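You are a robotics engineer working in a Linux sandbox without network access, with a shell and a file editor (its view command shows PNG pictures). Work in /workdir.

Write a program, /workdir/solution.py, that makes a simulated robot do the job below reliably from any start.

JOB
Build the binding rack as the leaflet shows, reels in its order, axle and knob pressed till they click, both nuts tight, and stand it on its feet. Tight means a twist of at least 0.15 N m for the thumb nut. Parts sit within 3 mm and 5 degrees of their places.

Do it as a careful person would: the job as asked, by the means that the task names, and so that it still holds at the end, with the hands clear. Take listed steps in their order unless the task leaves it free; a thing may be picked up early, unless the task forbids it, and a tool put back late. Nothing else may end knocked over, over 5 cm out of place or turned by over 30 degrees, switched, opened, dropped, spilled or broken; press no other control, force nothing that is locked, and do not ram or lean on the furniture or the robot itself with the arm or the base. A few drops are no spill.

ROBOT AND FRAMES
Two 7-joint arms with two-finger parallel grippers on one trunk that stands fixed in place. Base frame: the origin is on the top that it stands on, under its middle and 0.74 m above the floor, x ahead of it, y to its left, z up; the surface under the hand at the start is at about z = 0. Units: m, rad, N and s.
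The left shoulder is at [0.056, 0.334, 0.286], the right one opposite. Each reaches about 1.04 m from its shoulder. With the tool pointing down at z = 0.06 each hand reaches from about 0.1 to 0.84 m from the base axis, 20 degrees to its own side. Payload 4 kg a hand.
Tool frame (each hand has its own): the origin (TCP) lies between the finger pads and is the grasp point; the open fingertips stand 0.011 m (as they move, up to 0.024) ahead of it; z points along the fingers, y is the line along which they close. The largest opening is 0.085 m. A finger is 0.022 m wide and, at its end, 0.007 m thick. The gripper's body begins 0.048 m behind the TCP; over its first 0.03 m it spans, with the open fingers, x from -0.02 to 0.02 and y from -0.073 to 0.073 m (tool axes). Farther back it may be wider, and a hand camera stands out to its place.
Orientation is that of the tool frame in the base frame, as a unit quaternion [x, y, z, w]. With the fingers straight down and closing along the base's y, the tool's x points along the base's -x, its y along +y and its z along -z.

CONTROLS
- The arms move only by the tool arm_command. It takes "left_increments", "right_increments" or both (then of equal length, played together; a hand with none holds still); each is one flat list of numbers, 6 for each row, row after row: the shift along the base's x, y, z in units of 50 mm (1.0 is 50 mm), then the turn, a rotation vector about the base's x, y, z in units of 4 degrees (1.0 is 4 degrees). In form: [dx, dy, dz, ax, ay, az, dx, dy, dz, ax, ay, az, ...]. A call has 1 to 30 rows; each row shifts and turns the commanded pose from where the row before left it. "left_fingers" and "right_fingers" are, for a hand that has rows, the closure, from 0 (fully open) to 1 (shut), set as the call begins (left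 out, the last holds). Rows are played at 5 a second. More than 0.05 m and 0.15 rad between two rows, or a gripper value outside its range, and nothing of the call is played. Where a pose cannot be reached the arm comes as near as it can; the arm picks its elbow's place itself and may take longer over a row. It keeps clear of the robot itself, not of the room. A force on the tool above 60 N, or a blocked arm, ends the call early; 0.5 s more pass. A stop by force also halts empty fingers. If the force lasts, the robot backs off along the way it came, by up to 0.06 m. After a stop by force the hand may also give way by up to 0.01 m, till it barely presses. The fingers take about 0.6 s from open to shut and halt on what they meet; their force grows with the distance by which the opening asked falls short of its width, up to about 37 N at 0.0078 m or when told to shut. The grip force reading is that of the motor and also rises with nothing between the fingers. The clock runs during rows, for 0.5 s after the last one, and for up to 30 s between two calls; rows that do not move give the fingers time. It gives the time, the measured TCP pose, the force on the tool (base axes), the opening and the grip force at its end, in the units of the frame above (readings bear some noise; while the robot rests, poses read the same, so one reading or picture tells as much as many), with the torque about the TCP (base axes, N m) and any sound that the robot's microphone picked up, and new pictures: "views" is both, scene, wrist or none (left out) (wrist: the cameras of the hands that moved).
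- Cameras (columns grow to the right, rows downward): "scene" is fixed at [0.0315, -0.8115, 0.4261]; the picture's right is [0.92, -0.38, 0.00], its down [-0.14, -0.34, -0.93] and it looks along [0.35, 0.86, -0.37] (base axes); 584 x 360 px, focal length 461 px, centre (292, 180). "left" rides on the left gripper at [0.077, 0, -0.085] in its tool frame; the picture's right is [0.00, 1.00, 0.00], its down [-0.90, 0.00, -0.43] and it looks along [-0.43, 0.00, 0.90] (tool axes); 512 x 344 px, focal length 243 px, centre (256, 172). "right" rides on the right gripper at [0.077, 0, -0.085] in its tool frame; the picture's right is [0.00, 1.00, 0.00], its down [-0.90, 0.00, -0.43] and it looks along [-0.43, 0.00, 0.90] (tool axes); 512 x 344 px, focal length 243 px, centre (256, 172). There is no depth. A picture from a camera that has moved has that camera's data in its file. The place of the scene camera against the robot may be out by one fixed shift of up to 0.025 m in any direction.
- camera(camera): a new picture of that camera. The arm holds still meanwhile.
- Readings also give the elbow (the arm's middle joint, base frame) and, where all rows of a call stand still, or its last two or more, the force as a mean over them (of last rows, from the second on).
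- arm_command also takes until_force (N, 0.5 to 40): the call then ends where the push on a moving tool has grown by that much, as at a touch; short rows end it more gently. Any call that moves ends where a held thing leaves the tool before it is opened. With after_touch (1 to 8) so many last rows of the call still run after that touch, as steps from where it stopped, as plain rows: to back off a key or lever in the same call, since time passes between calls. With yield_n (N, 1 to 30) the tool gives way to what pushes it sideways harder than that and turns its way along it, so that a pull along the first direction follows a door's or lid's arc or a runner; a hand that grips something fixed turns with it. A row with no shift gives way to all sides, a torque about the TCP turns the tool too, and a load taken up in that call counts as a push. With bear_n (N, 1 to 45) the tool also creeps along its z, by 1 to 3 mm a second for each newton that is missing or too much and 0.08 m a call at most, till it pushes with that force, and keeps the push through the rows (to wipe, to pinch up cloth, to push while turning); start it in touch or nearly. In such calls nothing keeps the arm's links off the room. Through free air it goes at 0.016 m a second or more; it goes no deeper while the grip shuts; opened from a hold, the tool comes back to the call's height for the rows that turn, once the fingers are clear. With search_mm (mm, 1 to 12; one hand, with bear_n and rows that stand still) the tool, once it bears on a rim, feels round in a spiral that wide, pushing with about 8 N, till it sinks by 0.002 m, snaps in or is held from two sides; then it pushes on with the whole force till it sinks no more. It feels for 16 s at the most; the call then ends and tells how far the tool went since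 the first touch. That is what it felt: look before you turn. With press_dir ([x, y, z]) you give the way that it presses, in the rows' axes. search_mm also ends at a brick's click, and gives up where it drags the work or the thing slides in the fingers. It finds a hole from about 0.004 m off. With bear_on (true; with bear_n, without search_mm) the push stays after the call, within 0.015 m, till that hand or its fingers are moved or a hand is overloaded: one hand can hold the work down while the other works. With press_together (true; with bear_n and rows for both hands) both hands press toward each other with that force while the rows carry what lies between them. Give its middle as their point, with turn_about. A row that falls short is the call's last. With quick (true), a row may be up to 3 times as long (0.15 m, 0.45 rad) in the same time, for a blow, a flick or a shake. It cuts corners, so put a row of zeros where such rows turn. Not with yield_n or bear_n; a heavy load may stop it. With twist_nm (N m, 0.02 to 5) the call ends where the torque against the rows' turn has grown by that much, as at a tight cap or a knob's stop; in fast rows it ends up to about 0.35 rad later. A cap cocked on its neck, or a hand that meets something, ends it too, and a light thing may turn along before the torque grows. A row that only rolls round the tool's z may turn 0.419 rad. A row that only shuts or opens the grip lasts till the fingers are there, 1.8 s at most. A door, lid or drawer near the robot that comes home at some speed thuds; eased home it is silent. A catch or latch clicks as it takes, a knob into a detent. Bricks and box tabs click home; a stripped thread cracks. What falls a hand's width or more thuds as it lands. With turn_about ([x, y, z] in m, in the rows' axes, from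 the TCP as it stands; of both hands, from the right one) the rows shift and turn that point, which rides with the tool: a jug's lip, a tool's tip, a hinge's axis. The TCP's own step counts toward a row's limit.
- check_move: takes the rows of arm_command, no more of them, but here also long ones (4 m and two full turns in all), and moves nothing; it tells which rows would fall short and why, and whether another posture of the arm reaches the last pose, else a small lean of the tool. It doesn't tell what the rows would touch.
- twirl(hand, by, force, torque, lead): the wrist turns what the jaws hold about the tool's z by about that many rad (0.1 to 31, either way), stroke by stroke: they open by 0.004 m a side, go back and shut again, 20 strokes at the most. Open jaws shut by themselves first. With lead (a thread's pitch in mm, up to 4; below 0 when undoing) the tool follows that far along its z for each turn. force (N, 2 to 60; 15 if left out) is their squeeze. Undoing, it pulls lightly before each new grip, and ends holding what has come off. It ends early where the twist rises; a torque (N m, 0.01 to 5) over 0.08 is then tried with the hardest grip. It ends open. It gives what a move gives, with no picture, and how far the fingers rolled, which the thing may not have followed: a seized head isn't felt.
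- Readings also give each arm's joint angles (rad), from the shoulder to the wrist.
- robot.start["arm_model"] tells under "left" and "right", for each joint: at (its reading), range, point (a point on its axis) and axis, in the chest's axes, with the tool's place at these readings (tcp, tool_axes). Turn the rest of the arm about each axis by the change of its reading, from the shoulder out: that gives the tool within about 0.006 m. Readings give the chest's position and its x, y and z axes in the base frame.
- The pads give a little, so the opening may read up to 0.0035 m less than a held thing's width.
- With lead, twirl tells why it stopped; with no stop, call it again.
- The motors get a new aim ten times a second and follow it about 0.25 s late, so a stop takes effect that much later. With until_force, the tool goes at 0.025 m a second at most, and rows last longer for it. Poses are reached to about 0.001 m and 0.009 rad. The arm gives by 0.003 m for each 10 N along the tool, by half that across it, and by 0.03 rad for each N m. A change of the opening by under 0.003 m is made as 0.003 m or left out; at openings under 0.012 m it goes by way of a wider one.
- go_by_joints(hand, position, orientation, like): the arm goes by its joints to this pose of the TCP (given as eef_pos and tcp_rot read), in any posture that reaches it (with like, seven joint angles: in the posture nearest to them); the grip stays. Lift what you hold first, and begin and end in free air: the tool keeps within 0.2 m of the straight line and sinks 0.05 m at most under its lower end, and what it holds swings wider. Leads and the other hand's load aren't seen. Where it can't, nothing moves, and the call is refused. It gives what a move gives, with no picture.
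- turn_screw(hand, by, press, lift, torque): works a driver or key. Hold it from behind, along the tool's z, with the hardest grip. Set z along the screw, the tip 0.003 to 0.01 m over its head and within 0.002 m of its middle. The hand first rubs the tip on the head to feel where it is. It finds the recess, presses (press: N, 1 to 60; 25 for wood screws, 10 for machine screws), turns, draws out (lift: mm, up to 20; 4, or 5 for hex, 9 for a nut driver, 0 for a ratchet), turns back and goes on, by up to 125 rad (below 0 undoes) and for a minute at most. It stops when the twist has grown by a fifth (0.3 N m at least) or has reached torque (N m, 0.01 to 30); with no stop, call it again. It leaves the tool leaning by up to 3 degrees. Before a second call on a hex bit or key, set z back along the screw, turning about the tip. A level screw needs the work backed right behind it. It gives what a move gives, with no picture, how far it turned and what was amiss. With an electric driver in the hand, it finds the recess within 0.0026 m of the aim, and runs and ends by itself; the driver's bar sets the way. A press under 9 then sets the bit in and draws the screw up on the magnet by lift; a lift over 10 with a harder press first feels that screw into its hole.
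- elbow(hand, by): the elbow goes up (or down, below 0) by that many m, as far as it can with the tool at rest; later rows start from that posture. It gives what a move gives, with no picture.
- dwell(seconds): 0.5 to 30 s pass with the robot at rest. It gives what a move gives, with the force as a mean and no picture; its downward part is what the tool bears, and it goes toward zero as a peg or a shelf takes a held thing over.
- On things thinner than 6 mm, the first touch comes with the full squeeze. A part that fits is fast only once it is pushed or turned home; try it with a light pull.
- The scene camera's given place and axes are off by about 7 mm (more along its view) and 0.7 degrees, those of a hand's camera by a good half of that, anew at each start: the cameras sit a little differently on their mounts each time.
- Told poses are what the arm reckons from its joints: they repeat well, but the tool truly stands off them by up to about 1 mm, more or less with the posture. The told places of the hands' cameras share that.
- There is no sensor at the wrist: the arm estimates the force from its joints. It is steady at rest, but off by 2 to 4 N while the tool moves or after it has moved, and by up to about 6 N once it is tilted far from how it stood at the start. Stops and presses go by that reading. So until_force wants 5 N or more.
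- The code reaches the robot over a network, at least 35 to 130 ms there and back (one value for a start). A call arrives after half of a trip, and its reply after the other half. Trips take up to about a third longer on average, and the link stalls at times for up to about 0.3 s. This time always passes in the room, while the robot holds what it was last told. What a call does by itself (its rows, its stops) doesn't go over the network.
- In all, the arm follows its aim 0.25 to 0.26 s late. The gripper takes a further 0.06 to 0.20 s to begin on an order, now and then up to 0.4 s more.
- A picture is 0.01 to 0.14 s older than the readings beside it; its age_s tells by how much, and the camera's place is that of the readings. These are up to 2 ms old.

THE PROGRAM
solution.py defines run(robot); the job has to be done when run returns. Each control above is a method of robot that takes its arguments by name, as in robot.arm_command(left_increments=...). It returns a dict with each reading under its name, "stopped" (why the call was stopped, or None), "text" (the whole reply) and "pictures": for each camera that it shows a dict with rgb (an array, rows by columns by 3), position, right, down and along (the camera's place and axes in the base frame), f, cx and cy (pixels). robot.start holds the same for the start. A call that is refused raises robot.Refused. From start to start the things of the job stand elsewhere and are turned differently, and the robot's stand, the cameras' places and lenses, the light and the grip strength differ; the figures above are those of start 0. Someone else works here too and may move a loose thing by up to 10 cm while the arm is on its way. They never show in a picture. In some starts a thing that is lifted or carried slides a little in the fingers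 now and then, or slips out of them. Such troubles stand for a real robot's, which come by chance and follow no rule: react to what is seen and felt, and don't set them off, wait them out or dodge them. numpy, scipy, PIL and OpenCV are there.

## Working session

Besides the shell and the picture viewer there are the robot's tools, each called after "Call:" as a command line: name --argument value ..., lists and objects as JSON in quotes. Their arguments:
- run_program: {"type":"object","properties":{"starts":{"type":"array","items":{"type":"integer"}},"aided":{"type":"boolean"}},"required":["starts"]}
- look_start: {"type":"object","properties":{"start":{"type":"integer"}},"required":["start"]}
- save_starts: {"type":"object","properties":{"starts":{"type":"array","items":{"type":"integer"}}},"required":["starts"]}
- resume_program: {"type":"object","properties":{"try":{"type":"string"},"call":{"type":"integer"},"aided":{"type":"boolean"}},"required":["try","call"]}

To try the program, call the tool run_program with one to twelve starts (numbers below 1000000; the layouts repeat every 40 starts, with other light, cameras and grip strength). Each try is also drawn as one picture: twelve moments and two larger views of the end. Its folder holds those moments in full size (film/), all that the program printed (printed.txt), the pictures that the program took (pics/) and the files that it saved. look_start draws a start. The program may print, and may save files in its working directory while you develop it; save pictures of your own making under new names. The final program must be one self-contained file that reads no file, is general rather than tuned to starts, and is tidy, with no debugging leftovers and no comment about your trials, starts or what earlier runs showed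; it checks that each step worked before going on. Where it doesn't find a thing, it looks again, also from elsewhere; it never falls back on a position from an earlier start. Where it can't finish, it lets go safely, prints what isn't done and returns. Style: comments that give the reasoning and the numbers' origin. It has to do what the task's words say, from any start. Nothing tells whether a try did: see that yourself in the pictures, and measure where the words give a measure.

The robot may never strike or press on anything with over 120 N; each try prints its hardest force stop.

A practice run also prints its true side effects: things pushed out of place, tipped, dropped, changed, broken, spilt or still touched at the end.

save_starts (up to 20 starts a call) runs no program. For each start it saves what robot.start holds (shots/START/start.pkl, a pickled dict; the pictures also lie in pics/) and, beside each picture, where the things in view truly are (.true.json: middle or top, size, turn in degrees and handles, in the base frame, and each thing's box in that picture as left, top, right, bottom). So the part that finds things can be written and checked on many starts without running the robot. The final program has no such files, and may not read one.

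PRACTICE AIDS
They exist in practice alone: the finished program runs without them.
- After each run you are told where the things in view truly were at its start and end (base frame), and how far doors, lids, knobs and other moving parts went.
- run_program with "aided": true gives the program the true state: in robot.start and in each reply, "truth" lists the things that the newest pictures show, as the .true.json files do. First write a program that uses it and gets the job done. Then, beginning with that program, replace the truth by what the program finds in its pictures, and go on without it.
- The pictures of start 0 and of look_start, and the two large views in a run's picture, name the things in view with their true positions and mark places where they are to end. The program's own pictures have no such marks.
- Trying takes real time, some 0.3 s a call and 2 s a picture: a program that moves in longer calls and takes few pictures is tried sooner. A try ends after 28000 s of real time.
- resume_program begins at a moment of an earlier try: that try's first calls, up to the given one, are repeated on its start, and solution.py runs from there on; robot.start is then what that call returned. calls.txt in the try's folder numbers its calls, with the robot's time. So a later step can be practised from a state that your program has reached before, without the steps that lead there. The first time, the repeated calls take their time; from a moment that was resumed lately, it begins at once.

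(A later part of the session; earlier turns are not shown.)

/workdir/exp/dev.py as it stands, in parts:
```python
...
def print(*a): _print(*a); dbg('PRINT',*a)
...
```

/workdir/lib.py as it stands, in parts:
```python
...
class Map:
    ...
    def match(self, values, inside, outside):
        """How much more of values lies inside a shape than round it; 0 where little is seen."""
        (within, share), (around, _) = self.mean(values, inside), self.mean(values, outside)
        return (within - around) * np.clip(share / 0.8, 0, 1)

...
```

```bash
cd /workdir && cat > tmp/tq.py <<'E'
import re,sys
for s in sys.argv[1:]:
    print('=== start',s)
    cur=None;out=''
    for l in open('/workdir/runs/026_start%s/dev.txt'%s):
        if l.startswith('TQ'):
            m=re.match(r'TQ (\w+) ([\d.]+)?.*? tz \[([-\d.]+),.*helper tz \[([-\d.]+),.*nut (\[.*\]) frame \[(.*?)\] heard (.*)',l)
            k,t,tz,h,nut,fr,heard=m.groups()
            if k=='rest': continue
            if k!=cur: out+='\n  %s %s: '%(k,t); cur=k
            out+='%s'%tz+('(%s)'%re.findall(r'[-\d.]+',nut)[0] if len(nut)>3 else '')+(heard if len(heard)>2 else '')+('!' if 'True' in l else '')+' '
        elif l.startswith(('TW','VARIANT','PRINT','real')): out+='\n'+l.strip()[:170]; cur=None
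    print(out)
E
python tmp/tq.py 2 3 5 6 7 8 9 11 12 14 0 | awk '!s[$0]++ || !/PRINT/'
```

```text
=== start 2

VARIANT 0 nut 0 stroke 4.5
  fast 0.717: 0.28 0.22 0.31 0.14 0.09 0.32 0.16 0.32 
  gripped 5.734: 0.19 
  step 5.758: 0.26 0.34 0.23 0.32 0.2 0.22 0.08 0.28 0.07 0.32 0.32 0.32 0.3 0.41 0.59 0.65 0.76 0.82 0.81 0.66 0.33 0.59 0.14 
  opened None: 0.14 
PRINT Mishap: the frame is no longer where it was
VARIANT 1 nut 1 stroke 4.5
TW {'by': 25.0, 'torque': 0.25} ['t: 726.3', 'fingers rolled: 13.247', 'strokes: 8'] [ 1.077  0.417  0.239  1.599 -0.12   1.147 -1.642]
  twirled 2.108: -0.03 
TW {'by': 25.0, 'torque': 0.25} ['t: 788.8', 'fingers rolled: 11.345', 'strokes: 7'] [ 1.691  0.66   1.279  1.648 -0.658  1.333 -3.06 ]
  twirled 3.914: -0.1 
PRINT Mishap: the fingers did not close on the nut
PRINT Mishap: the nut cannot be taken as its seat requires
PRINT Stopped: that did not get better with more tries. Not done: nut, standing the rack up
real 7338 s, cpu 3680 s
=== start 3

PRINT Mishap: the frame has been moved
VARIANT 1 nut 0 stroke 4.5
  fast 0.717: -0.11 0.01 -0.05 -0.02 -0.04 -0.01 0.1 -0.13 
TW {'by': 8.0, 'torque': 0.25} ['t: 542.1', 'fingers rolled: 2.164', 'strokes: 3', 'stopped: the twist at the wrist rose to the torque asked for'] [ 0.826  0.103  0.075  
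  twirled 6.078: -0.19 
  gripped 6.078: -0.06 
  step 6.088: 0.17 0.31 0.31 0.36 0.53 0.55 0.52 0.4 0.3 0.19 0.16 0.08 -0.01 -0.2 
  opened None: -0.18 
VARIANT 0 nut 1 stroke 4.5
  fast 0.716: 0.05 0.2 -0.16 0.04 -0.18 0.01 -0.07 -0.09 
PRINT Mishap: the fingers did not close on the frame
VARIANT 0 nut 1 stroke 4.5
  gripped 5.731: -0.05 
  step 5.755: -0.02 0.05 0.19 0.15 0.11 0.33 0.37 0.58 0.67 0.65 0.5 0.36 0.14 -0.11 0.73 0.68 0.54 0.2 -0.1 0.54 0.66 0.63 0.28 0.07 0.35 0.56 0.47 0.39 -0.07 
  opened None: 0.04 
PRINT The rack is built and stands on its feet.
real 1549 s, cpu 23 s
=== start 5

VARIANT 0 nut 0 stroke 4.5
  fast 0.717: -0.01 0.0 0.05 -0.09 -0.07 -0.04 -0.03 0.0 
  gripped 5.731: -0.09 
  step 5.755: 0.03 -0.08 0.06 -0.05 0.05 -0.03 0.02 -0.05 0.01 0.0 0.06 0.01 0.09 0.29 0.14 0.47 0.34 0.04 -0.22 0.44 0.55 0.49 0.31 0.12 -0.01 -0.25 0.44 0.49 0.31 
  opened None: 0.0 
VARIANT 1 nut 1 stroke 4.5
TW {'by': 25.0, 'torque': 0.25} ['t: 744.1', 'fingers rolled: 17.802', 'strokes: 6'] [ 0.223  0.784 -1.52   1.78   0.796  1.386  3.007]
  twirled 2.833: 0.09 
TW {'by': 25.0, 'torque': 0.25} ['t: 819.2', 'fingers rolled: 8.482', 'strokes: 8'] [ 0.291  0.529 -1.166  1.785  0.522  1.183  2.161]
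  twirled 4.183: 0.05 
  gripped 4.183: 0.16 
  step 4.193: 0.17 0.22 0.21 0.2 0.23 0.22 0.12 0.11 0.0 0.03 0.14 0.19 0.18 0.13 
  opened None: 0.09 
real 2076 s, cpu 20 s
=== start 6

VARIANT 0 nut 0 stroke 4.5
  fast 0.717: 0.27(-145.0) 0.22(-43.0) 0.34(57.0) 0.21(159.0) 0.2(-97.0) 0.25(4.0) 0.14(104.0) 0.23(-154.0) 
  gripped 5.738: 0.11(-153.0) 
  step 5.762: 0.2 0.2(-161.0) 0.23 0.21 0.29 0.21(165.0) 0.19 0.14(147.0) 0.22 0.14 0.26 0.4 0.35(106.0) 0.43(97.0) 0.53(90.0) 0.71(82.0) 0.67(75.0) 0.55(65.0) 0.36(56.0) 0.46(48.0) 0.49(38.0) 0.38(30.0) 0.51(21.0) 0.55(12.0) 0.5(4.0) 0.48(-5.0) 0.67(-13.0) 0.65(-22.0) 0.61(-31.0) 
  opened None: 0.2(-30.0) 
VARIANT 1 nut 1 stroke 4.5
TW {'by': 25.0, 'torque': 0.25} ['t: 775.5', 'fingers rolled: 16.93', 'strokes: 7'] [-0.239 -0.026 -0.342  2.169 -0.012  0.997  1.836]
  twirled 2.694: 0.17 
TW {'by': 25.0, 'torque': 0.25} ['t: 846.5', 'fingers rolled: 13.614', 'strokes: 6'] [ 0.014 -0.038 -0.058  2.182 -0.003  1.011  2.731]
  twirled 4.861: 0.21 
real 5690 s, cpu 1920 s
=== start 7

PRINT Mishap: the sleeve slipped out of the left hand
VARIANT 1 nut 0 stroke 4.5
  fast 0.717: 0.08 0.24 0.13 0.14 0.07 0.04 0.12 0.14 
TW {'by': 8.0, 'torque': 0.25} ['t: 565.2', 'fingers rolled: 2.007', 'strokes: 3', 'stopped: the twist at the wrist rose to the torque asked for'] [-0.904 -0.293 -1.518  
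  twirled 6.052: 0.01 
  gripped 6.052: 0.23 
  step 6.061: 0.39 0.24 0.06 -0.07 0.22 0.45 0.39 0.36 0.43 0.43 0.53 0.77 0.61 0.68 
  opened None: 0.16 
VARIANT 0 nut 1 stroke 4.5
  fast 0.717: -0.16 0.06 -0.06 -0.08 -0.09 0.13 0.03 -0.04 
  gripped 5.732: -0.11 
  step 5.756: -0.15 0.03 -0.05 -0.19 -0.01 0.02 0.15 0.2 0.28 0.15 0.06 0.17 0.47 0.56 0.5 0.37 0.15 0.16 0.06 0.7 0.41 0.21 0.03 -0.07 0.32 0.57 0.34 -0.07 -0.04 
  opened None: -0.04 
real 1766 s, cpu 19 s
=== start 8

PRINT Mishap: the nut slipped out of the left hand
VARIANT 0 nut 0 stroke 4.5
  fast 0.717: 0.1 -0.04(-43.0) -0.02(60.0) 0.06(166.0) 0.0(-95.0) 0.27(7.0) 0.15(114.0) 0.24(-148.0) 
  gripped 5.732: 0.23(-146.0) 
  step 5.756: 0.18(-155.0) 0.14(-163.0) 0.18(-171.0) 0.2(180.0) 0.13(171.0) 0.32(163.0) 0.31(154.0) 0.23(146.0) 0.2(137.0) 0.26(128.0) 0.33(120.0) 0.3(111.0) 0.41(103.0) 0.49(97.0) 0.25(98.0) 0.18(100.0) 0.55(99.0) 0.6(92.0) 0.67(85.0) 0.65(84.0) 0.48(84.0) 0.25(85.0) 0.1(85.0) 0.49 0.68 0.61 0.06 0.19 
  opened None: 0.2 
PRINT Mishap: the left arm found no way back
real 1294 s, cpu 22 s
=== start 9

VARIANT 1 nut 0 stroke 4.5
  fast 0.717: -0.03 -0.03 0.01 0.03 0.07 0.01 -0.01 0.08 
TW {'by': 8.0, 'torque': 0.25} ['t: 533.5', 'fingers rolled: 1.798', 'strokes: 3', 'stopped: the twist at the wrist rose to the torque asked for'] [ 1.379  0.426  1.239  
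  twirled 6.018: -0.04 
  gripped 6.018: -0.1 
  step 6.027: 0.04 -0.05 -0.21 -0.06 0.17 0.13 0.26 0.15 0.43 0.23 0.45 0.43 0.47 0.48 
  opened None: 0.06 
VARIANT 0 nut 1 stroke 4.5
  fast 0.716: 0.12 0.01 0.1 -0.03 0.07 0.06 0.1 0.14 
  gripped 5.733: 0.05 
  step 5.757: 0.03 0.13 0.04 0.03 0.09 0.04 0.07 0.22 0.28 0.36 0.42 0.2 0.02 -0.18 0.65 0.65 0.57 0.51 0.22 -0.01 -0.13 0.56 0.58 0.31 0.04 
  opened None: 0.03 
real 1596 s, cpu 21 s
=== start 11

VARIANT 1 nut 0 stroke 4.5
  fast 0.718: -0.1 0.04 0.04 -0.07 -0.01 -0.01 0.01 0.0 
TW {'by': 8.0, 'torque': 0.25} ['t: 561.2', 'fingers rolled: 2.251', 'strokes: 3', 'stopped: the twist at the wrist rose to the torque asked for'] [ 1.578  0.358  0.78   
  twirled 6.095: -0.02 
  gripped 6.095: 0.03 
  step 6.104: 0.31 0.41 0.46 0.38 0.38 0.43 0.2 0.22 0.25 0.06 -0.01 -0.04 0.09 0.11 
  opened None: 0.02 
VARIANT 0 nut 1 stroke 4.5
  fast 0.717: -0.22 -0.18 -0.4 -0.22 -0.29 -0.37 -0.3 -0.25 
  gripped 5.736: -0.3 
  step 5.759: -0.31 -0.23 -0.26 -0.16 -0.11 -0.23 -0.39 -0.22 -0.25 -0.21 -0.15 -0.18 0.01 -0.07 -0.23 -0.26 0.05 0.15 0.38 0.12 0.1 -0.04 -0.19 -0.26 0.34 0.36 -0.09 0.09 -0.06 
  opened None: -0.08 
real 1686 s, cpu 19 s
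=== start 12

VARIANT 1 nut 0 stroke 3.0
  fast 0.478: 0.47(132.0) 0.16(-29.0) 0.14(153.0) 0.15(-28.0) 0.31(152.0) 0.31(-28.0) 0.06(152.0) 0.08(-28.0) 0.39(152.0) 0.15(-29.0) 0.19(151.0) 0.3(-28.0) 
TW {'by': 8.0, 'torque': 0.25} ['t: 571.6', 'fingers rolled: 0.663', 'strokes: 2', 'stopped: the twist at the wrist rose to the torque asked for'] [ 0.028  0.112 -0.332  
  twirled 5.841: 0.25(-64.0) 
  gripped 5.841: 0.23(-67.0) 
  step 5.851: 0.41(-70.0) 0.55(-73.0) 0.39(-76.0) 0.61(-76.0) 0.47(-77.0) 0.34(-77.0) 0.17(-77.0) 0.29(-77.0) 0.18(-77.0) 0.02(-75.0) 0.27(-76.0) 0.26(-77.0) 0.54(-79.0) 0.62(-81.0) 
  opened None: 0.19 
VARIANT 0 nut 1 stroke 4.5
  fast 0.717: 0.14 0.03 0.04 0.06 0.18 -0.06 -0.04 -0.05 
  gripped 5.734: 0.13 
  step 5.758: -0.01 -0.03 0.0 -0.03 0.06 0.11 0.07 -0.06 0.11 -0.05 0.04 -0.01 0.05 0.09 0.23 0.4 0.43 0.19 -0.01 0.35 0.58 0.68 0.47 0.36 0.19 -0.25 0.42 0.54 0.47 
  opened None: 0.02 
real 1770 s, cpu 20 s
=== start 14

VARIANT 0 nut 0 stroke 3.0
  fast 0.478: -0.08 0.0 -0.15 -0.04 -0.04 0.06 0.1 -0.02 -0.13 0.02 -0.25 -0.12 
  gripped 5.736: -0.16 
  step 5.760: -0.12 -0.13 -0.16 -0.28 -0.21 -0.12 0.0 -0.13 -0.07 -0.02 -0.02 -0.12 0.04 0.17 0.37 0.42 0.47 0.52 0.23 0.1 
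  opened None: -0.11 
VARIANT 1 nut 1 stroke 4.5
TW {'by': 25.0, 'torque': 0.25} ['t: 728.2', 'head pan, tilt: [0.147, 1.063]', 'fingers rolled: 17.977', 'strokes: 6'] [-0.401  0.675 -1.342  1.742  0.686  1.3    3.002]
  twirled 2.861: -0.13 
TW {'by': 25.0, 'torque': 0.25} ['t: 771.2', 'head pan, tilt: [0.147, 1.063]', 'fingers rolled: 5.603', 'strokes: 4', 'stopped: the twist at the wrist rose to the torque 
  twirled 3.753: -0.11 
  gripped 3.753: -0.01 
  step 3.762: 0.04 -0.05 -0.11 -0.27 -0.11 -0.17 -0.21 -0.21 -0.25 -0.11 0.01 0.1 -0.01 -0.04 
  opened None: -0.07 
real 1657 s, cpu 18 s
=== start 0

VARIANT 1 nut 0 stroke 4.5
  fast 0.716: -0.12 
PRINT Mishap: the nut fell when it was let go
PRINT Stopped: that did not get better with more tries. Not done: nut, nut, standing the rack up
real 4626 s, cpu 2202 s
```

```bash
cd /workdir && for s in 6 8; do echo "== $s"; awk '/VARIANT 0/,/TQ opened/' runs/026_start$s/dev.txt | awk '/TQ gripped/,0' | grep -E "^TQ|arm_c" | sed 's/None, *//g; s/, None//g; s/F None Fh None//; s/heard.*\[\]//' | awk '/arm_c/{a=$0; sub(/.*arm_c . [0-9]* /,"",a)} /^TQ/{print $0, a}' | cut -c1-210; done
```

```text
== 6
TQ gripped 5.738 yaw 1.809 tz [0.11] helper tz [-0.05]  g 46.7 nut [(-153.0, 0.21)] frame [33.0]  
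TQ step 5.762 yaw 1.667 tz [0.2] helper tz [-0.08]  g 47.0 nut [] frame [33.0]   [0.2314 0.2318 0.2286] F [-2.2 -1.8  2.6] w 0.0241  
TQ step 5.786 yaw 1.514 tz [0.2] helper tz [-0.07]  g 46.9 nut [(-161.0, 0.21)] frame [33.0]   [0.2317 0.2318 0.2288] F [-3.3  0.4  1.1] w 0.0241  
TQ step 5.810 yaw 1.365 tz [0.23] helper tz [-0.09]  g 47.1 nut [] frame [33.0]   [0.2313 0.2322 0.2286] F [-1.4 -1.2  1. ] w 0.0241  
TQ step 5.834 yaw 1.215 tz [0.21] helper tz [-0.09]  g 47.0 nut [] frame [33.0]   [0.2316 0.2321 0.2286] F [-3.5 -1.5  0. ] w 0.0241  
TQ step 5.858 yaw 1.065 tz [0.29] helper tz [-0.09]  g 47.1 nut [] frame [33.0]   [0.2312 0.2322 0.2283] F [-3.4 -1.5  2.1] w 0.0241  
TQ step 5.881 yaw 0.920 tz [0.21] helper tz [-0.12]  g 46.7 nut [(165.0, 0.209)] frame [33.0]   [0.2312 0.232  0.2279] F [-2.1 -1.6  1.9] w 0.0241  
TQ step 5.905 yaw 0.769 tz [0.19] helper tz [-0.09]  g 46.8 nut [] frame [33.0]   [0.2315 0.2321 0.228 ] F [-1.5 -1.1  0.9] w 0.0241  
TQ step 5.929 yaw 0.614 tz [0.14] helper tz [-0.07]  g 46.7 nut [(147.0, 0.21)] frame [32.0]   [0.2317 0.2318 0.228 ] F [-4.7  0.1  1.6] w 0.0241  
TQ step 5.953 yaw 0.468 tz [0.22] helper tz [-0.04]  g 47.1 nut [] frame [32.0]   [0.2315 0.2321 0.228 ] F [-2.6 -0.1 -0.8] w 0.0241  
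TQ step 5.977 yaw 0.319 tz [0.14] helper tz [-0.08]  g 46.5 nut [] frame [32.0]   [0.2312 0.2319 0.2279] F [-2.4 -0.6  0.7] w 0.0241  
TQ step 6.001 yaw 0.170 tz [0.26] helper tz [-0.13]  g 46.6 nut [] frame [31.0]   [0.2312 0.2319 0.2279] F [-3.7  0.3  0.5] w 0.0241  
TQ step 6.025 yaw 0.028 tz [0.4] helper tz [-0.17]  g 46.8 nut [] frame [31.0]   [0.2314 0.2324 0.2281] F [-3.  -0.6  2.4] w 0.0241  
TQ step 6.049 yaw -0.122 tz [0.35] helper tz [-0.23]  g 46.9 nut [(106.0, 0.21)] frame [30.0]   [0.2312 0.2324 0.2281] F [-3.   1.3  0.5] w 0.0241  
TQ step 6.072 yaw -0.275 tz [0.43] helper tz [-0.26]  g 46.9 nut [(97.0, 0.21)] frame [29.0]   [0.2312 0.2327 0.2282] F [-4.8 -0.5  1. ] w 0.0241  
TQ step 6.096 yaw -0.423 tz [0.53] helper tz [-0.25]  g 47.7 nut [(90.0, 0.21)] frame [27.0]   [0.2313 0.2334 0.2283] F [-5.4  1.4  1.7] w 0.0241  
TQ step 6.120 yaw -0.568 tz [0.71] helper tz [-0.33]  g 47.0 nut [(82.0, 0.21)] frame [25.0]   [0.2309 0.2338 0.2283] F [-5.2  3.1  1.1] w 0.0244  
TQ step 6.144 yaw -0.715 tz [0.67] helper tz [-0.39]  g 46.4 nut [(75.0, 0.21)] frame [22.0]   [0.2306 0.234  0.2288] F [-6.   3.7  1.1] w 0.0244  
TQ step 6.168 yaw -0.867 tz [0.55] helper tz [-0.26]  g 47.0 nut [(65.0, 0.211)] frame [20.0]   [0.2305 0.2328 0.229 ] F [-5.2  3.   1.9] w 0.0244  
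TQ step 6.192 yaw -1.024 tz [0.36] helper tz [-0.12]  g 47.3 nut [(56.0, 0.211)] frame [17.0]   [0.2301 0.2331 0.2293] F [-6.6  1.   2.8] w 0.0244  
TQ step 6.216 yaw -1.172 tz [0.46] helper tz [-0.08]  g 46.9 nut [(48.0, 0.211)] frame [14.0]   [0.2301 0.2326 0.2294] F [-7.6  1.   4.3] w 0.0244  
TQ step 6.240 yaw -1.327 tz [0.49] helper tz [-0.02]  g 46.9 nut [(38.0, 0.211)] frame [14.0]   [0.2295 0.2323 0.229 ] F [-9.4 -1.2  4. ] w 0.0244  
TQ step 6.263 yaw -1.475 tz [0.38] helper tz [0.1]  g 46.8 nut [(30.0, 0.211)] frame [14.0]   [0.229  0.2328 0.2291] F [-7.6  0.5  4.1] w 0.0244  
TQ step 6.287 yaw -1.619 tz [0.51] helper tz [0.06]  g 47.3 nut [(21.0, 0.21)] frame [14.0]   [0.228  0.233  0.2292] F [-11.1   0.6   4.4] w 0.0244  
TQ step 6.311 yaw -1.770 tz [0.55] helper tz [0.13]  g 46.5 nut [(12.0, 0.21)] frame [15.0]   [0.2277 0.233  0.2295] F [-10.6  -1.6   6.3] w 0.0244  
TQ step 6.335 yaw -1.920 tz [0.5] helper tz [0.03]  g 46.8 nut [(4.0, 0.21)] frame [16.0]   [0.2275 0.2327 0.2295] F [-9.6 -1.3  7.9] w 0.0244  
TQ step 6.359 yaw -2.071 tz [0.48] helper tz [0.1]  g 47.1 nut [(-5.0, 0.21)] frame [16.0]   [0.2273 0.2329 0.2293] F [-12.2  -1.5   6.4] w 0.0248  
TQ step 6.383 yaw -2.221 tz [0.67] helper tz [0.11]  g 46.9 nut [(-13.0, 0.21)] frame [16.0]   [0.2269 0.2332 0.2295] F [-11.4  -2.6   7.9] w 0.0248  
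TQ step 6.407 yaw -2.370 tz [0.65] helper tz [0.13]  g 46.6 nut [(-22.0, 0.21)] frame [17.0]   [0.2271 0.2326 0.2301] F [-12.    0.3   8.4] w 0.0248  
TQ step 6.431 yaw -2.521 tz [0.61] helper tz [0.15]  g 46.7 nut [(-31.0, 0.21)] frame [17.0]   [0.2268 0.2328 0.2301] F [-13.9  -0.3  10.1] w 0.0252  
TQ opened yaw -2.510 tz [0.2] helper tz [0.06]  g 0.1 nut [(-30.0, 0.21)] frame [18.0]  {'left_fingers': 0.53} [0.2238 0.233  0.2301] F [-0.7  2.5 -0.4] w 0.0403  ["left hand out of reach, approached as far as 
== 8
TQ gripped 5.732 yaw 3.092 tz [0.23] helper tz [0.0]  g 37.4 nut [(-146.0, 0.209)] frame [25.0]  
TQ step 5.756 yaw 2.935 tz [0.18] helper tz [0.01]  g 36.7 nut [(-155.0, 0.209)] frame [25.0]   [0.239  0.0972 0.2289] F [ 0.8 -0.9  2. ] w 0.0257  
TQ step 5.780 yaw 2.788 tz [0.14] helper tz [0.03]  g 36.4 nut [(-163.0, 0.209)] frame [24.0]   [0.2384 0.0968 0.2289] F [ 0.7 -0.8  0.5] w 0.0257  
TQ step 5.804 yaw 2.642 tz [0.18] helper tz [-0.09]  g 36.7 nut [(-171.0, 0.209)] frame [24.0]   [0.2389 0.0975 0.2292] F [-1.3 -1.2  1.9] w 0.0257  
TQ step 5.828 yaw 2.488 tz [0.2] helper tz [-0.09]  g 36.6 nut [(180.0, 0.209)] frame [23.0]   [0.2386 0.0972 0.2292] F [-0.4 -2.7  1.5] w 0.0257  
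TQ step 5.852 yaw 2.338 tz [0.13] helper tz [-0.06]  g 37.1 nut [(171.0, 0.209)] frame [23.0]   [0.2388 0.097  0.2294] F [-1.1 -2.5  2.6] w 0.0257  
TQ step 5.875 yaw 2.195 tz [0.32] helper tz [-0.06]  g 36.6 nut [(163.0, 0.21)] frame [23.0]   [0.2381 0.0972 0.2294] F [-1.8 -3.2  3.2] w 0.0257  
TQ step 5.899 yaw 2.041 tz [0.31] helper tz [-0.08]  g 36.9 nut [(154.0, 0.209)] frame [23.0]   [0.2375 0.097  0.2293] F [-3.5 -3.   2.4] w 0.0257  
TQ step 5.923 yaw 1.895 tz [0.23] helper tz [-0.05]  g 36.8 nut [(146.0, 0.21)] frame [23.0]   [0.2373 0.0969 0.2295] F [-2.8 -2.4  3.9] w 0.0257  
TQ step 5.947 yaw 1.748 tz [0.2] helper tz [0.07]  g 36.8 nut [(137.0, 0.21)] frame [23.0]   [0.237  0.0965 0.2297] F [-2.3 -1.   3.8] w 0.0257  
TQ step 5.971 yaw 1.596 tz [0.26] helper tz [0.09]  g 36.5 nut [(128.0, 0.21)] frame [23.0]   [0.2369 0.097  0.2299] F [-5.1 -2.5  2.6] w 0.0257  
TQ step 5.995 yaw 1.445 tz [0.33] helper tz [0.1]  g 37.1 nut [(120.0, 0.21)] frame [23.0]   [0.2362 0.097  0.2298] F [-4.3 -2.6  3.9] w 0.0257  
TQ step 6.019 yaw 1.297 tz [0.3] helper tz [0.06]  g 36.5 nut [(111.0, 0.21)] frame [23.0]   [0.2356 0.0975 0.2298] F [-5.1 -2.1  2.8] w 0.0257  
TQ step 6.043 yaw 1.152 tz [0.41] helper tz [0.14]  g 36.9 nut [(103.0, 0.21)] frame [22.0]   [0.2355 0.0977 0.23  ] F [-5.  -1.1  3. ] w 0.0257  
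TQ step 6.066 yaw 1.002 tz [0.49] helper tz [0.16]  g 36.7 nut [(97.0, 0.21)] frame [22.0]   [0.2357 0.0981 0.2302] F [-5.6 -0.2  3.8] w 0.026  
TQ step 6.090 yaw 0.845 tz [0.25] helper tz [0.15]  g 36.9 nut [(98.0, 0.21)] frame [22.0]   [0.2362 0.0977 0.2298] F [-4.8  0.1  3.3] w 0.026  
TQ step 6.114 yaw 0.690 tz [0.18] helper tz [0.12]  g 36.7 nut [(100.0, 0.21)] frame [24.0]   [0.2372 0.0977 0.2296] F [-2.9 -2.3  2.4] w 0.0248  
TQ step 6.138 yaw 0.551 tz [0.55] helper tz [0.15]  g 36.9 nut [(99.0, 0.209)] frame [24.0]   [0.2374 0.0988 0.229 ] F [-2.4 -0.2  2.5] w 0.0239  
TQ step 6.162 yaw 0.407 tz [0.6] helper tz [0.09]  g 36.7 nut [(92.0, 0.209)] frame [22.0]   [0.237  0.0985 0.2292] F [-2.7  2.3  1.8] w 0.0245  
TQ step 6.186 yaw 0.259 tz [0.67] helper tz [-0.03]  g 36.9 nut [(85.0, 0.21)] frame [21.0]   [0.2367 0.0992 0.2293] F [-3.8  2.9  2.1] w 0.0245  
TQ step 6.210 yaw 0.102 tz [0.65] helper tz [-0.17]  g 37.1 nut [(84.0, 0.209)] frame [20.0]   [0.2368 0.0997 0.229 ] F [-2.2  2.1  0.8] w 0.0257  
TQ step 6.234 yaw -0.050 tz [0.48] helper tz [-0.15]  g 36.3 nut [(84.0, 0.209)] frame [21.0]   [0.2379 0.0987 0.2291] F [-0.5  1.7  1.6] w 0.026  
TQ step 6.257 yaw -0.211 tz [0.25] helper tz [-0.16]  g 37.3 nut [(85.0, 0.209)] frame [21.0]   [0.2391 0.098  0.2289] F [1.2 1.3 1.7] w 0.026  
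TQ step 6.281 yaw -0.362 tz [0.1] helper tz [-0.08]  g 36.8 nut [(85.0, 0.209)] frame [22.0]   [0.2396 0.0971 0.2289] F [2.2 1.3 1.9] w 0.0251  
TQ step 6.305 yaw -0.503 tz [0.49] helper tz [-0.31]  g 36.7 nut [] frame [21.0]   [0.2389 0.0978 0.2288] F [2.4 1.9 0.8] w 0.0239  
TQ step 6.329 yaw -0.643 tz [0.68] helper tz [-0.29]  g 37.2 nut [] frame [18.0]   [0.2379 0.0986 0.2288] F [1.2 3.3 2.5] w 0.0248  
TQ step 6.353 yaw -0.799 tz [0.61] helper tz [-0.3]  g 36.8 nut [] frame [18.0]   [0.2383 0.098  0.2289] F [1.3 3.1 1.5] w 0.0257  
TQ step 6.377 yaw -0.965 tz [0.06] helper tz [0.02]  g 36.3 nut [] frame [18.0]   [0.2386 0.0966 0.2289] F [ 0.1 -1.5  2.6] w 0.0257  
TQ step 6.401 yaw -1.113 tz [0.19] helper tz [-0.11]  g 27.0 nut [] frame [13.0]   [0.2395 0.0967 0.2287] F [ 2.3 -2.1  2.2] w 0.0  ['stopped in row 2 (right hand): the held thing left the tool; the commanded p
TQ opened yaw -1.110 tz [0.2] helper tz [-0.01]  g 0.1 nut [] frame [13.0]  {'right_fingers': 0.53} [0.2395 0.0967 0.2287] F [ 0.9 -1.   2.1] w 0.04  
```

```bash
cd /workdir && python - <<'E'
import re
for s in (1,2,3,5,7,9,11,12,14):
    w=None;out=''
    for l in open('/workdir/runs/026_start%s/dev.txt'%s):
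        m=re.search(r'arm_c .* w ([\d.]+)',l)
        if m: w=float(m.group(1))
        m=re.match(r'TQ (step|gripped) ([\d.]+) .*? tz \[([-\d.]+),',l)
        if m:
            if m.group(1)=='gripped': out+='\n %s %s: '%(s,m.group(2))
            out+='%.1f/%d '%(w*1000,round(float(m.group(3))*100))
    print(out)
E
grep -h "crack" runs/026*/dev.txt | head
```

```text
 1 6.065: 25.5/4 25.5/23 25.5/27 25.5/30 25.5/32 25.9/30 25.9/27 25.9/23 25.5/12 25.5/8 25.2/-6 24.4/-29 24.1/14 24.1/33 24.1/33 
 1 5.733: 24.8/-11 24.1/-7 24.1/-6 24.1/-3 24.1/-11 24.1/10 24.1/-3 24.1/-1 24.1/5 24.1/17 24.1/-6 24.1/1 24.1/13 24.1/16 24.1/32 24.1/42 24.4/65 24.8/76 25.5/41 25.9/23 25.5/9 24.4/-6 24.4/58 25.5/30 25.9/27 25.5/-4 24.8/19 24.1/50 24.8/72 25.5/54 

 2 5.734: 23.9/19 23.9/26 23.9/34 23.9/23 23.9/32 23.9/20 23.9/22 23.9/8 23.9/28 23.9/7 23.9/32 23.9/32 23.9/32 23.9/30 23.9/41 23.9/59 24.4/65 24.4/76 24.7/82 25.5/81 26.0/66 24.4/33 23.9/59 0.0/14 

 3 6.078: 24.8/-6 24.8/17 24.8/31 24.8/31 24.8/36 24.8/53 25.2/55 25.2/52 25.7/40 26.0/30 26.0/19 26.0/16 25.7/8 25.7/-1 25.2/-20 
 3 5.731: 24.0/-5 24.0/-2 24.0/5 24.0/19 24.0/15 24.0/11 24.0/33 24.0/37 24.0/58 24.5/67 24.8/65 25.7/50 26.0/36 25.7/14 24.5/-11 24.5/73 25.7/68 26.0/54 25.7/20 24.8/-10 24.0/54 25.2/66 26.0/63 26.0/28 25.2/7 24.0/35 24.8/56 25.7/47 26.0/39 25.2/-7 

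 5 5.731: 25.7/-9 25.7/3 25.7/-8 25.7/6 25.7/-5 25.7/5 25.4/-3 25.4/2 25.4/-5 25.4/1 25.4/0 25.4/6 25.4/1 25.4/9 25.4/29 25.4/14 25.7/47 26.1/34 25.7/4 24.6/-22 24.6/44 24.6/55 25.0/49 25.7/31 26.1/12 25.7/-1 25.0/-25 24.6/44 25.4/49 25.7/31 
 5 4.183: 24.2/16 24.2/17 24.2/22 24.2/21 24.2/20 24.2/23 24.2/22 24.2/12 24.2/11 24.2/0 24.2/3 24.2/14 24.2/19 24.2/18 24.2/13 

 7 6.052: 26.0/23 25.6/39 25.6/24 25.2/6 24.4/-7 24.0/22 24.0/45 24.0/39 24.0/36 24.0/43 24.0/43 24.0/53 24.4/77 24.4/61 24.4/68 
 7 5.732: 25.6/-11 25.6/-15 25.6/3 25.6/-5 25.6/-19 25.6/-1 25.6/2 25.6/15 25.6/20 26.0/28 26.0/15 25.2/6 24.0/17 24.4/47 24.4/56 24.8/50 25.6/37 26.0/15 25.2/16 24.4/6 24.8/70 25.6/41 26.0/21 25.6/3 24.8/-7 24.0/32 25.2/57 25.6/34 25.6/-7 24.4/-4 

 9 6.018: 26.0/-10 25.6/4 25.2/-5 24.8/-21 24.4/-6 24.0/17 24.0/13 24.0/26 24.0/15 24.0/43 24.4/23 24.4/45 24.4/43 24.4/47 24.4/48 
 9 5.733: 25.6/5 25.6/3 25.6/13 25.6/4 25.6/3 25.6/9 25.6/4 25.6/7 25.6/22 25.6/28 25.6/36 25.6/42 26.0/20 25.6/2 24.4/-18 24.4/65 24.4/65 25.2/57 25.6/51 26.0/22 25.2/-1 24.0/-13 24.4/56 25.2/58 25.6/31 0.0/4 

 11 6.095: 25.2/3 25.2/31 25.2/41 25.2/46 25.5/38 25.5/38 25.9/43 25.9/20 25.9/22 25.5/25 25.5/6 25.2/-1 24.8/-4 24.4/9 24.1/11 
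 11 5.736: 25.9/-30 25.9/-31 25.9/-23 25.9/-26 25.9/-16 25.9/-11 25.9/-23 25.9/-39 25.9/-22 25.9/-25 25.9/-21 25.9/-15 25.9/-18 25.9/1 25.9/-7 25.2/-23 24.1/-26 24.1/5 24.1/15 24.4/38 24.8/12 25.5/10 25.9/-4 25.5/-19 24.4/-26 24.4/34 25.5/36 25.9/-9 25.5/9 24.8/-6 

 12 5.841: 25.6/23 25.6/41 25.6/55 25.6/39 26.0/61 26.0/47 26.0/34 25.6/17 25.6/29 25.2/18 24.8/2 24.4/27 24.0/26 24.0/54 24.4/62 
 12 5.734: 25.6/13 25.6/-1 25.6/-3 25.6/0 25.6/-3 25.6/6 25.6/11 25.6/7 25.6/-6 25.6/11 25.6/-5 25.6/4 25.6/-1 25.6/5 25.6/9 25.6/23 25.6/40 26.0/43 25.6/19 25.2/-1 24.0/35 24.4/58 24.4/68 25.6/47 26.0/36 25.6/19 24.8/-25 24.0/42 25.2/54 25.6/47 

 14 5.736: 24.4/-16 24.4/-12 24.0/-13 24.0/-16 24.0/-28 24.0/-21 24.0/-12 24.0/0 24.0/-13 24.0/-7 24.0/-2 24.0/-2 24.0/-12 24.0/4 24.0/17 24.0/37 24.0/42 24.4/47 25.2/52 25.6/23 26.0/10 
 14 3.753: 25.2/-1 25.2/4 25.2/-5 25.2/-11 24.8/-27 24.8/-11 24.8/-17 24.8/-21 24.8/-21 24.8/-25 24.8/-11 24.0/1 24.0/10 24.0/-1 24.0/-4 
```

```bash
cd /workdir && awk '/REST8/{c++} c==4' runs/026_start6/dev.txt | head -50 | cut -c1-200; grep -n "heard" runs/026_start6/dev.txt | grep -v "^[0-9]*:TQ" | cut -c1-250 | head; grep -n "out of reach" runs/026_start6/dev.txt | cut -c1-400 | head
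```

```text
REST8 [-0.34, -0.08, 0.25] [0.2, 1.8, 2.3]
t: 401.4
left_eef_pos: [0.2319, 0.232, 0.2295]
left_tcp_rot: [0.614, 0.789, 0.0, 0.001]
left_ft_force: [0.2, 1.8, 2.3]
left_mean force: [0.26, 1.77, 2.27]
left_torque: [-0.34, -0.08, 0.25]
left_gripper_width: 0.0392
left_gripper_force: 0.1
left_joint angles: [-0.129, -0.19, -0.518, 2.269, -0.11, 1.04, -2.145]
left_elbow: [-0.023, 0.326, 0.698]
right_eef_pos: [0.3112, 0.2935, 0.0832]
right_tcp_rot: [0.744, -0.486, -0.385, -0.25]
right_ft_force: [-0.8, -1.1, -0.1]
right_mean force: [-0.8, -1.04, -0.06]
right_torque: [-0.16, -0.28, -0.2]
right_gripper_width: 0.0318
right_gripper_force: 0.0
right_joint angles: [0.799, 0.981, -0.063, 1.555, -1.459, 0.801, -0.78]
right_elbow: [0.307, -0.0829, 0.5201]
left joints allow a turn about the tool's z of: [5.411, -2.618]
chest position: [0.0, -0.0001, 0.2857]
chest axes: [[1.0, 0.0, 0.0], [0.0, 1.0, 0.0], [0.0, 0.0, 1.0]]
  244 t404 r457 dwell r  {'seconds': 2.0} [0.3112 0.2935 0.0832] F [-0.9 -1.1 -0.2] w 0.0318  
DWELL [-0.35, -0.09, 0.25] [0.2, 1.7, 2.3]
  245 t407 r459 dwell r  {'seconds': 2.0} [0.3112 0.2935 0.0832] F [-0.7 -1.   0. ] w 0.0318  
DWELL [-0.34, -0.11, 0.25] [0.2, 1.7, 2.3]
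  246 t409 r461 dwell r  {'seconds': 2.0} [0.3112 0.2935 0.0832] F [-0.7 -1.   0. ] w 0.0318  
DWELL [-0.35, -0.1, 0.24] [0.3, 1.8, 2.3]
  247 t412 r463 dwell r  {'seconds': 2.0} [0.3112 0.2935 0.0832] F [-0.8 -1.  -0.1] w 0.0318  
DWELL [-0.36, -0.1, 0.25] [0.2, 1.8, 2.3]
t: 411.8
left_eef_pos: [0.2319, 0.232, 0.2295]
left_tcp_rot: [0.614, 0.789, 0.0, 0.001]
left_ft_force: [0.2, 1.8, 2.3]
left_mean force: [0.26, 1.78, 2.3]
left_torque: [-0.36, -0.1, 0.25]
left_gripper_width: 0.0392
left_gripper_force: 0.1
left_joint angles: [-0.129, -0.19, -0.518, 2.269, -0.11, 1.04, -2.145]
left_elbow: [-0.023, 0.326, 0.698]
right_eef_pos: [0.3112, 0.2935, 0.0832]
right_tcp_rot: [0.744, -0.486, -0.385, -0.25]
right_ft_force: [-0.8, -1.0, -0.1]
right_mean force: [-0.8, -1.02, 0.02]
right_torque: [-0.17, -0.3, -0.18]
right_gripper_width: 0.0318
right_gripper_force: 0.2
right_joint angles: [0.799, 0.981, -0.063, 1.555, -1.459, 0.801, -0.78]
right_elbow: [0.307, -0.0829, 0.5201]
390:  410 t570 r968 arm_c l 1 {'left_fingers': 0.53} [0.2238 0.233  0.2301] F [-0.7  2.5 -0.4] w 0.0403  ["left hand out of reach, approached as far as the arm can: row 1 (row 1: the arm can't take that pose from this posture; short by 0.0 m and 0.052 rad)"]
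```

```bash
cd /workdir && for s in 0 8 3; do echo "=== $s"; grep -n -B14 -A3 "PRINT Mishap: the \(fingers did not close\|nut slipped\|nut fell\)" runs/026_start$s/dev.txt | grep -v "OFF v" | cut -c1-220 | head -62; done
```

```text
=== 0
261-right_gripper_width: 0.0405
262-right_gripper_force: 0.1
263-right_joint angles: [1.168, 0.393, 0.389, 1.648, -0.164, 1.127, 1.922]
264-right_elbow: [0.1292, -0.1821, 0.6739]
265-chest position: [-0.0, -0.0, 0.2858]
266-chest axes: [[1.0, 0.0, 0.0], [0.0, 1.0, 0.0], [0.0, 0.0, 1.0]]
267-  239 t408 r460 arm_c r 3  [0.3358 0.0154 0.2289] F [0.3 0.5 1.4] w 0.0405  
268-  241 t410 r463 arm_c r 1 {'right_fingers': 1.0} [0.3359 0.0153 0.2291] F [0.5 0.4 1.4] w 0.0255  
269-  243 t415 r486 arm_c r 13 {'twist_nm': 0.5} [0.336  0.0158 0.2285] F [-0.8  0.4  2.9] w 0.0255  
270-TQ fast 0.716 False yaw -1.847 tz [-0.12, None] helper tz [0.05, None] F None Fh None g 37.2 nut [] frame [88.0] heard []
271-  245 t416 r491 arm_c r 1 {'right_fingers': 0.53} [0.3359 0.0157 0.2273] F [ 0.2 -0.4  0.5] w 0.0405  
272-  246 t420 r504 arm_c r 13  [0.3359 0.0156 0.228 ] F [-0.1 -0.2  0.5] w 0.0405  
273-  247 t422 r509 arm_c r 3  [0.3362 0.0156 0.2292] F [0.2 0.3 0. ] w 0.0405  
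274-  249 t424 r515 arm_c r 1 {'right_fingers': 1.0} [0.3361 0.0158 0.229 ] F [-0.8  1.3  0.8] w 0.0  
275:PRINT Mishap: the fingers did not close on the nut
276-  250 t425 r519 arm_c r 1 {'right_fingers': 0.53} [0.3362 0.0157 0.2289] F [0.3 1.  0.2] w 0.04  
277-  251 t427 r526 arm_c r 7  [0.336  0.0154 0.2791] F [ 0.3  1.  -1.4] w 0.04  
278-  252 t428 r530 arm_c r 3  [0.3358 0.0143 0.2799] F [ 2.3  1.  -1.1] w 0.04  
--
423-  350 t584 r770 arm_c l 6  [0.357  0.0022 0.2455] F [ 0.  -0.5 -0.3] w 0.0244  
424-    feel_in -> True [0.3573 0.002  0.2183] cpu 0
425-  351 t586 r775 arm_c l 7 {'until_force': 7.0} [0.3574 0.0022 0.2439] F [-0.1 -0.8  0.1] w 0.0244  ["stopped in row 3 (left hand): the force on the tool changed by as much as was asked; the commanded pose now lies on
426-== feel_in SHORT nut [0.3577 0.002  0.2167] True
427-  352 t587 r781 arm_c l 6  [0.3564 0.0041 0.2427] F [ 1.7 -0.8  2.3] w 0.0244  
428-  353 t589 r789 arm_c l 6  [0.358  0.0006 0.244 ] F [0.6 0.8 3.5] w 0.0244  
429-  354 t591 r795 arm_c l 6  [0.3561 0.0027 0.2438] F [0.  1.  4.2] w 0.0244  
430-  355 t593 r799 arm_c l 6  [0.3589 0.0022 0.241 ] F [ 0.5 -0.3 -0.3] w 0.0244  
431-    feel_in -> True [0.3592 0.002  0.2138] cpu 0
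432-  356 t594 r803 arm_c l 6 {'until_force': 7.0} [0.3592 0.0016 0.2385] F [-0.5  0.5  0.2] w 0.0239  ["stopped in row 4 (left hand): the force on the tool changed by as much as was asked; the commanded pose now lies on
433-    lower -> nut off seat [ 2.3 -3.5  9.3] cpu 1
434-  357 t595 r807 arm_c l 1 {'left_fingers': 0.55} [0.3592 0.0016 0.2384] F [-0.1  0.4 -0.6] w 0.0384  ['heard: thud']
435-  358 t597 r808 arm_c l 4  [0.3584 0.0021 0.254 ] F [ 0.   0.5 -1.1] w 0.0384  
436-  359 t598 r809 arm_c l 4  [0.3586 0.0048 0.2794] F [ 0.6  1.5 -1.1] w 0.0384  
437:PRINT Mishap: the nut fell when it was let go
438-== find nut [0.3572 0.0049 0.202 ] 4
439-  360 t599 r809 arm_c l 1 {'left_fingers': 0.0} [0.3586 0.0047 0.2795] F [ 0.4  1.3 -1. ] w 0.0851  
440-  361 t602 r811 go_by l   [0.427  0.0052 0.242 ] F [0.5 0.5 0. ] w 0.0851 dq 0.01 
=== 8
180-  193 t356 r388 go_by r   [0.3176 0.0683 0.3141] F [ 0.5 -1.2  1.6] w 0.0853 dq 0.03 
181-  196 t361 r396 go_by r   [0.3696 0.1574 0.3136] F [0.5 0.  1.2] w 0.0853 dq 0.00 
182-  199 t371 r410 go_by r   [0.1617 0.1574 0.3137] F [ 2.4 -1.4  1.3] w 0.0853 dq 0.02 
183-    find -> [0.2515 0.1871 0.    ]  None est-true [ 0.7 -0.2  0.5] tilt 0 dyaw 0.4 cpu 1
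184-## ckpt 201 step 5
185-## ckpt 201 lower 5
186-  202 t376 r419 go_by r   [ 0.4137 -0.1993  0.4111] F [1.5 0.3 1.8] w 0.0853 dq 0.05 
187-  203 t379 r424 go_by r   [ 0.2369 -0.5065  0.4496] F [ 1.7 -0.9  1.4] w 0.0853 dq 0.01 
188-  204 t383 r430 go_by l   [0.2836 0.166  0.2804] F [-0.8  3.1  0.7] w 0.0239 dq 0.01 
189-    measure_hold v206 nut None 17/0.76 17/0.76 17/0.76 17/0.76 17/0.71 17/0.71 moved [-0.1  0.   0.1] turn [-0.2  0.1 -0. ] est-true [-0.8  0.   0.8] tilt 1
190-    measure v206 frame LOST 190/0.48 191/0.51 191/0.51 moved [ 0. -0.  0.] turn [0. 0. 0.] est-true [ 0.7 -0.2  0.5] tilt 0 dyaw 0.4
191-PRINT Mishap: the frame is no longer where it was
192-== find frame [0.2515 0.1871 0.    ] 2
193-  207 t387 r436 go_by l   [0.2602 0.4841 0.4317] F [ 0.4 -0.7 -0.1] w 0.0 dq 0.13 ['heard: thud', 'stopped (left hand): the held thing left the tool; the commanded pose is now the measured one']
194:PRINT Mishap: the nut slipped out of the left hand
195-== find frame [0.2515 0.1871 0.    ] 2
196-  208 t389 r437 arm_c l 1 {'left_fingers': 0.0} [0.2606 0.4839 0.4313] F [ 0.4 -0.7  0. ] w 0.0853  
197-  209 t392 r439 go_by l   [0.3568 0.2092 0.3141] F [-0.1 -0.6 -1.9] w 0.0853 dq 0.08 
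--
205-  224 t415 r458 go_by l   [0.2638 0.5579 0.2416] F [ 1.  -0.1  0.8] w 0.0853 dq 0.13 
206-    find -> [0.2497 0.5107 0.    ]  None  cpu 0
207-## ckpt 226 step 5
208-  227 t418 r462 arm_c l 1 {'left_fingers': 0.53} [0.264  0.5578 0.2415] F [1.  0.  0.6] w 0.04  
209-  228 t422 r464 go_by l   [0.2839 0.4912 0.1584] F [-0.5 -1.2  1.1] w 0.04 dq 0.02 
210-== take nut [0.2497 0.5107 0.    ] left lean 38 side -30 cost 0.26
211-    measure v230 nut True 29/1.00 29/1.00 29/1.00 moved [-0.   0.8 -0. ] turn [-0. -0.  0.] est-true [ 0.6  0.4 -0.5] tilt 0
212-  231 t425 r467 arm_c l 7  [0.2565 0.5074 0.0748] F [-1.5 -1.8 -2.2] w 0.04  
213-    measure v233 nut True 29/0.76 29/0.76 29/0.76 moved [-0.3 -0.3 -0. ] turn [-0. -0.  0.] est-true [ 0.3  0.1 -0.5] tilt 0
214-  234 t427 r469 arm_c l 4  [0.2557 0.5068 0.0404] F [-1.2 -1.4  0.7] w 0.04  
215-  235 t429 r470 arm_c l 5 {'until_force': 10.0} [0.2566 0.5072 0.0293] F [-0.9 -0.9  1.3] w 0.04  
216-  236 t430 r471 arm_c l 3  [0.2566 0.5073 0.0284] F [-0.1 -2.   0.3] w 0.04  
217-  238 t432 r472 arm_c l 1 {'left_fingers': 1.0} [0.2566 0.5073 0.0284] F [-0.2 -1.6  0.3] w 0.026  
218-  239 t434 r474 arm_c l 6  [0.2567 0.5068 0.0735] F [ 0.1 -2.3 -2.1] w 0.0  ['stopped in row 6 (left hand): the held thing left the tool; the commanded pose is now the measured one']
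219:PRINT Mishap: the nut slipped out of the left hand
220-  240 t435 r475 arm_c l 1 {'left_fingers': 0.53} [0.2567 0.5066 0.074 ] F [-0.1 -2.5 -2. ] w 0.04  
221-  241 t437 r477 arm_c l 7  [0.2837 0.491  0.1585] F [ 1.3 -3.5 -1.5] w 0.04  
222-== find nut [0.2495 0.5106 0.0451] 0
=== 3
482-  492 t743 r1217 arm_c l 3  [0.3885 0.0994 0.2287] F [-0.7  1.  -0.3] w 0.0399  
483-  494 t745 r1218 arm_c l 2  [0.3889 0.0998 0.2297] F [ 0.   1.8 -0.1] w 0.0399  
484-  496 t746 r1221 arm_c l 1 {'left_fingers': 1.0} [0.3888 0.0998 0.2297] F [-0.8  2.5 -0.4] w 0.0252  
485-  498 t751 r1238 arm_c l 13 {'twist_nm': 0.5} [0.3894 0.0992 0.2281] F [0.5 0.9 0.1] w 0.024  
486-TQ fast 5.015 False yaw -3.072 tz [-0.07, None] helper tz [-0.41, None] F None Fh None g 50.4 nut [] frame [-25.0] heard []
487-  500 t752 r1240 arm_c l 1 {'left_fingers': 0.53} [0.3891 0.0991 0.228 ] F [-0.3  1.8 -0.7] w 0.0399  
488-  501 t756 r1243 arm_c l 13  [0.3891 0.0992 0.2275] F [-0.9  0.   0.7] w 0.0399  
489-  502 t757 r1244 arm_c l 3  [0.3889 0.0995 0.23  ] F [-1.9  0.8  0.1] w 0.0399  
490-  504 t759 r1246 arm_c l 1 {'left_fingers': 1.0} [0.389  0.0994 0.23  ] F [-1.7  0.7  0.6] w 0.0257  
491-  506 t764 r1263 arm_c l 13 {'twist_nm': 0.5} [0.389  0.0997 0.2285] F [1.7 0.1 0. ] w 0.024  
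492-TQ fast 5.731 False yaw -3.074 tz [-0.09, None] helper tz [-0.43, None] F None Fh None g 50.9 nut [] frame [-29.0] heard []
493-  508 t766 r1265 arm_c l 1 {'left_fingers': 0.53} [0.3889 0.0998 0.2284] F [ 0.2  0.6 -1.3] w 0.0399  
494-  509 t769 r1267 arm_c l 13  [0.3887 0.0989 0.2281] F [-0.8  1.5  0.1] w 0.0399  
495-  510 t771 r1268 arm_c r 1 {'right_fingers': 1.0} [0.2883 0.1028 0.0831] F [-3.9 -1.2 -0.5] w 0.0  
496:PRINT Mishap: the fingers did not close on the frame
497-  511 t772 r1270 arm_c l 7  [0.3885 0.0996 0.2797] F [-1.   0.8 -0.9] w 0.0399  
498-  512 t774 r1271 arm_c l 3  [0.3897 0.0999 0.2787] F [-0.5  0.9 -0.5] w 0.0399  
499-  513 t775 r1271 arm_c r 1 {'right_fingers': 0.62} [0.2883 0.1028 0.0831] F [-4.1 -1.1 -0.5] w 0.032  
```

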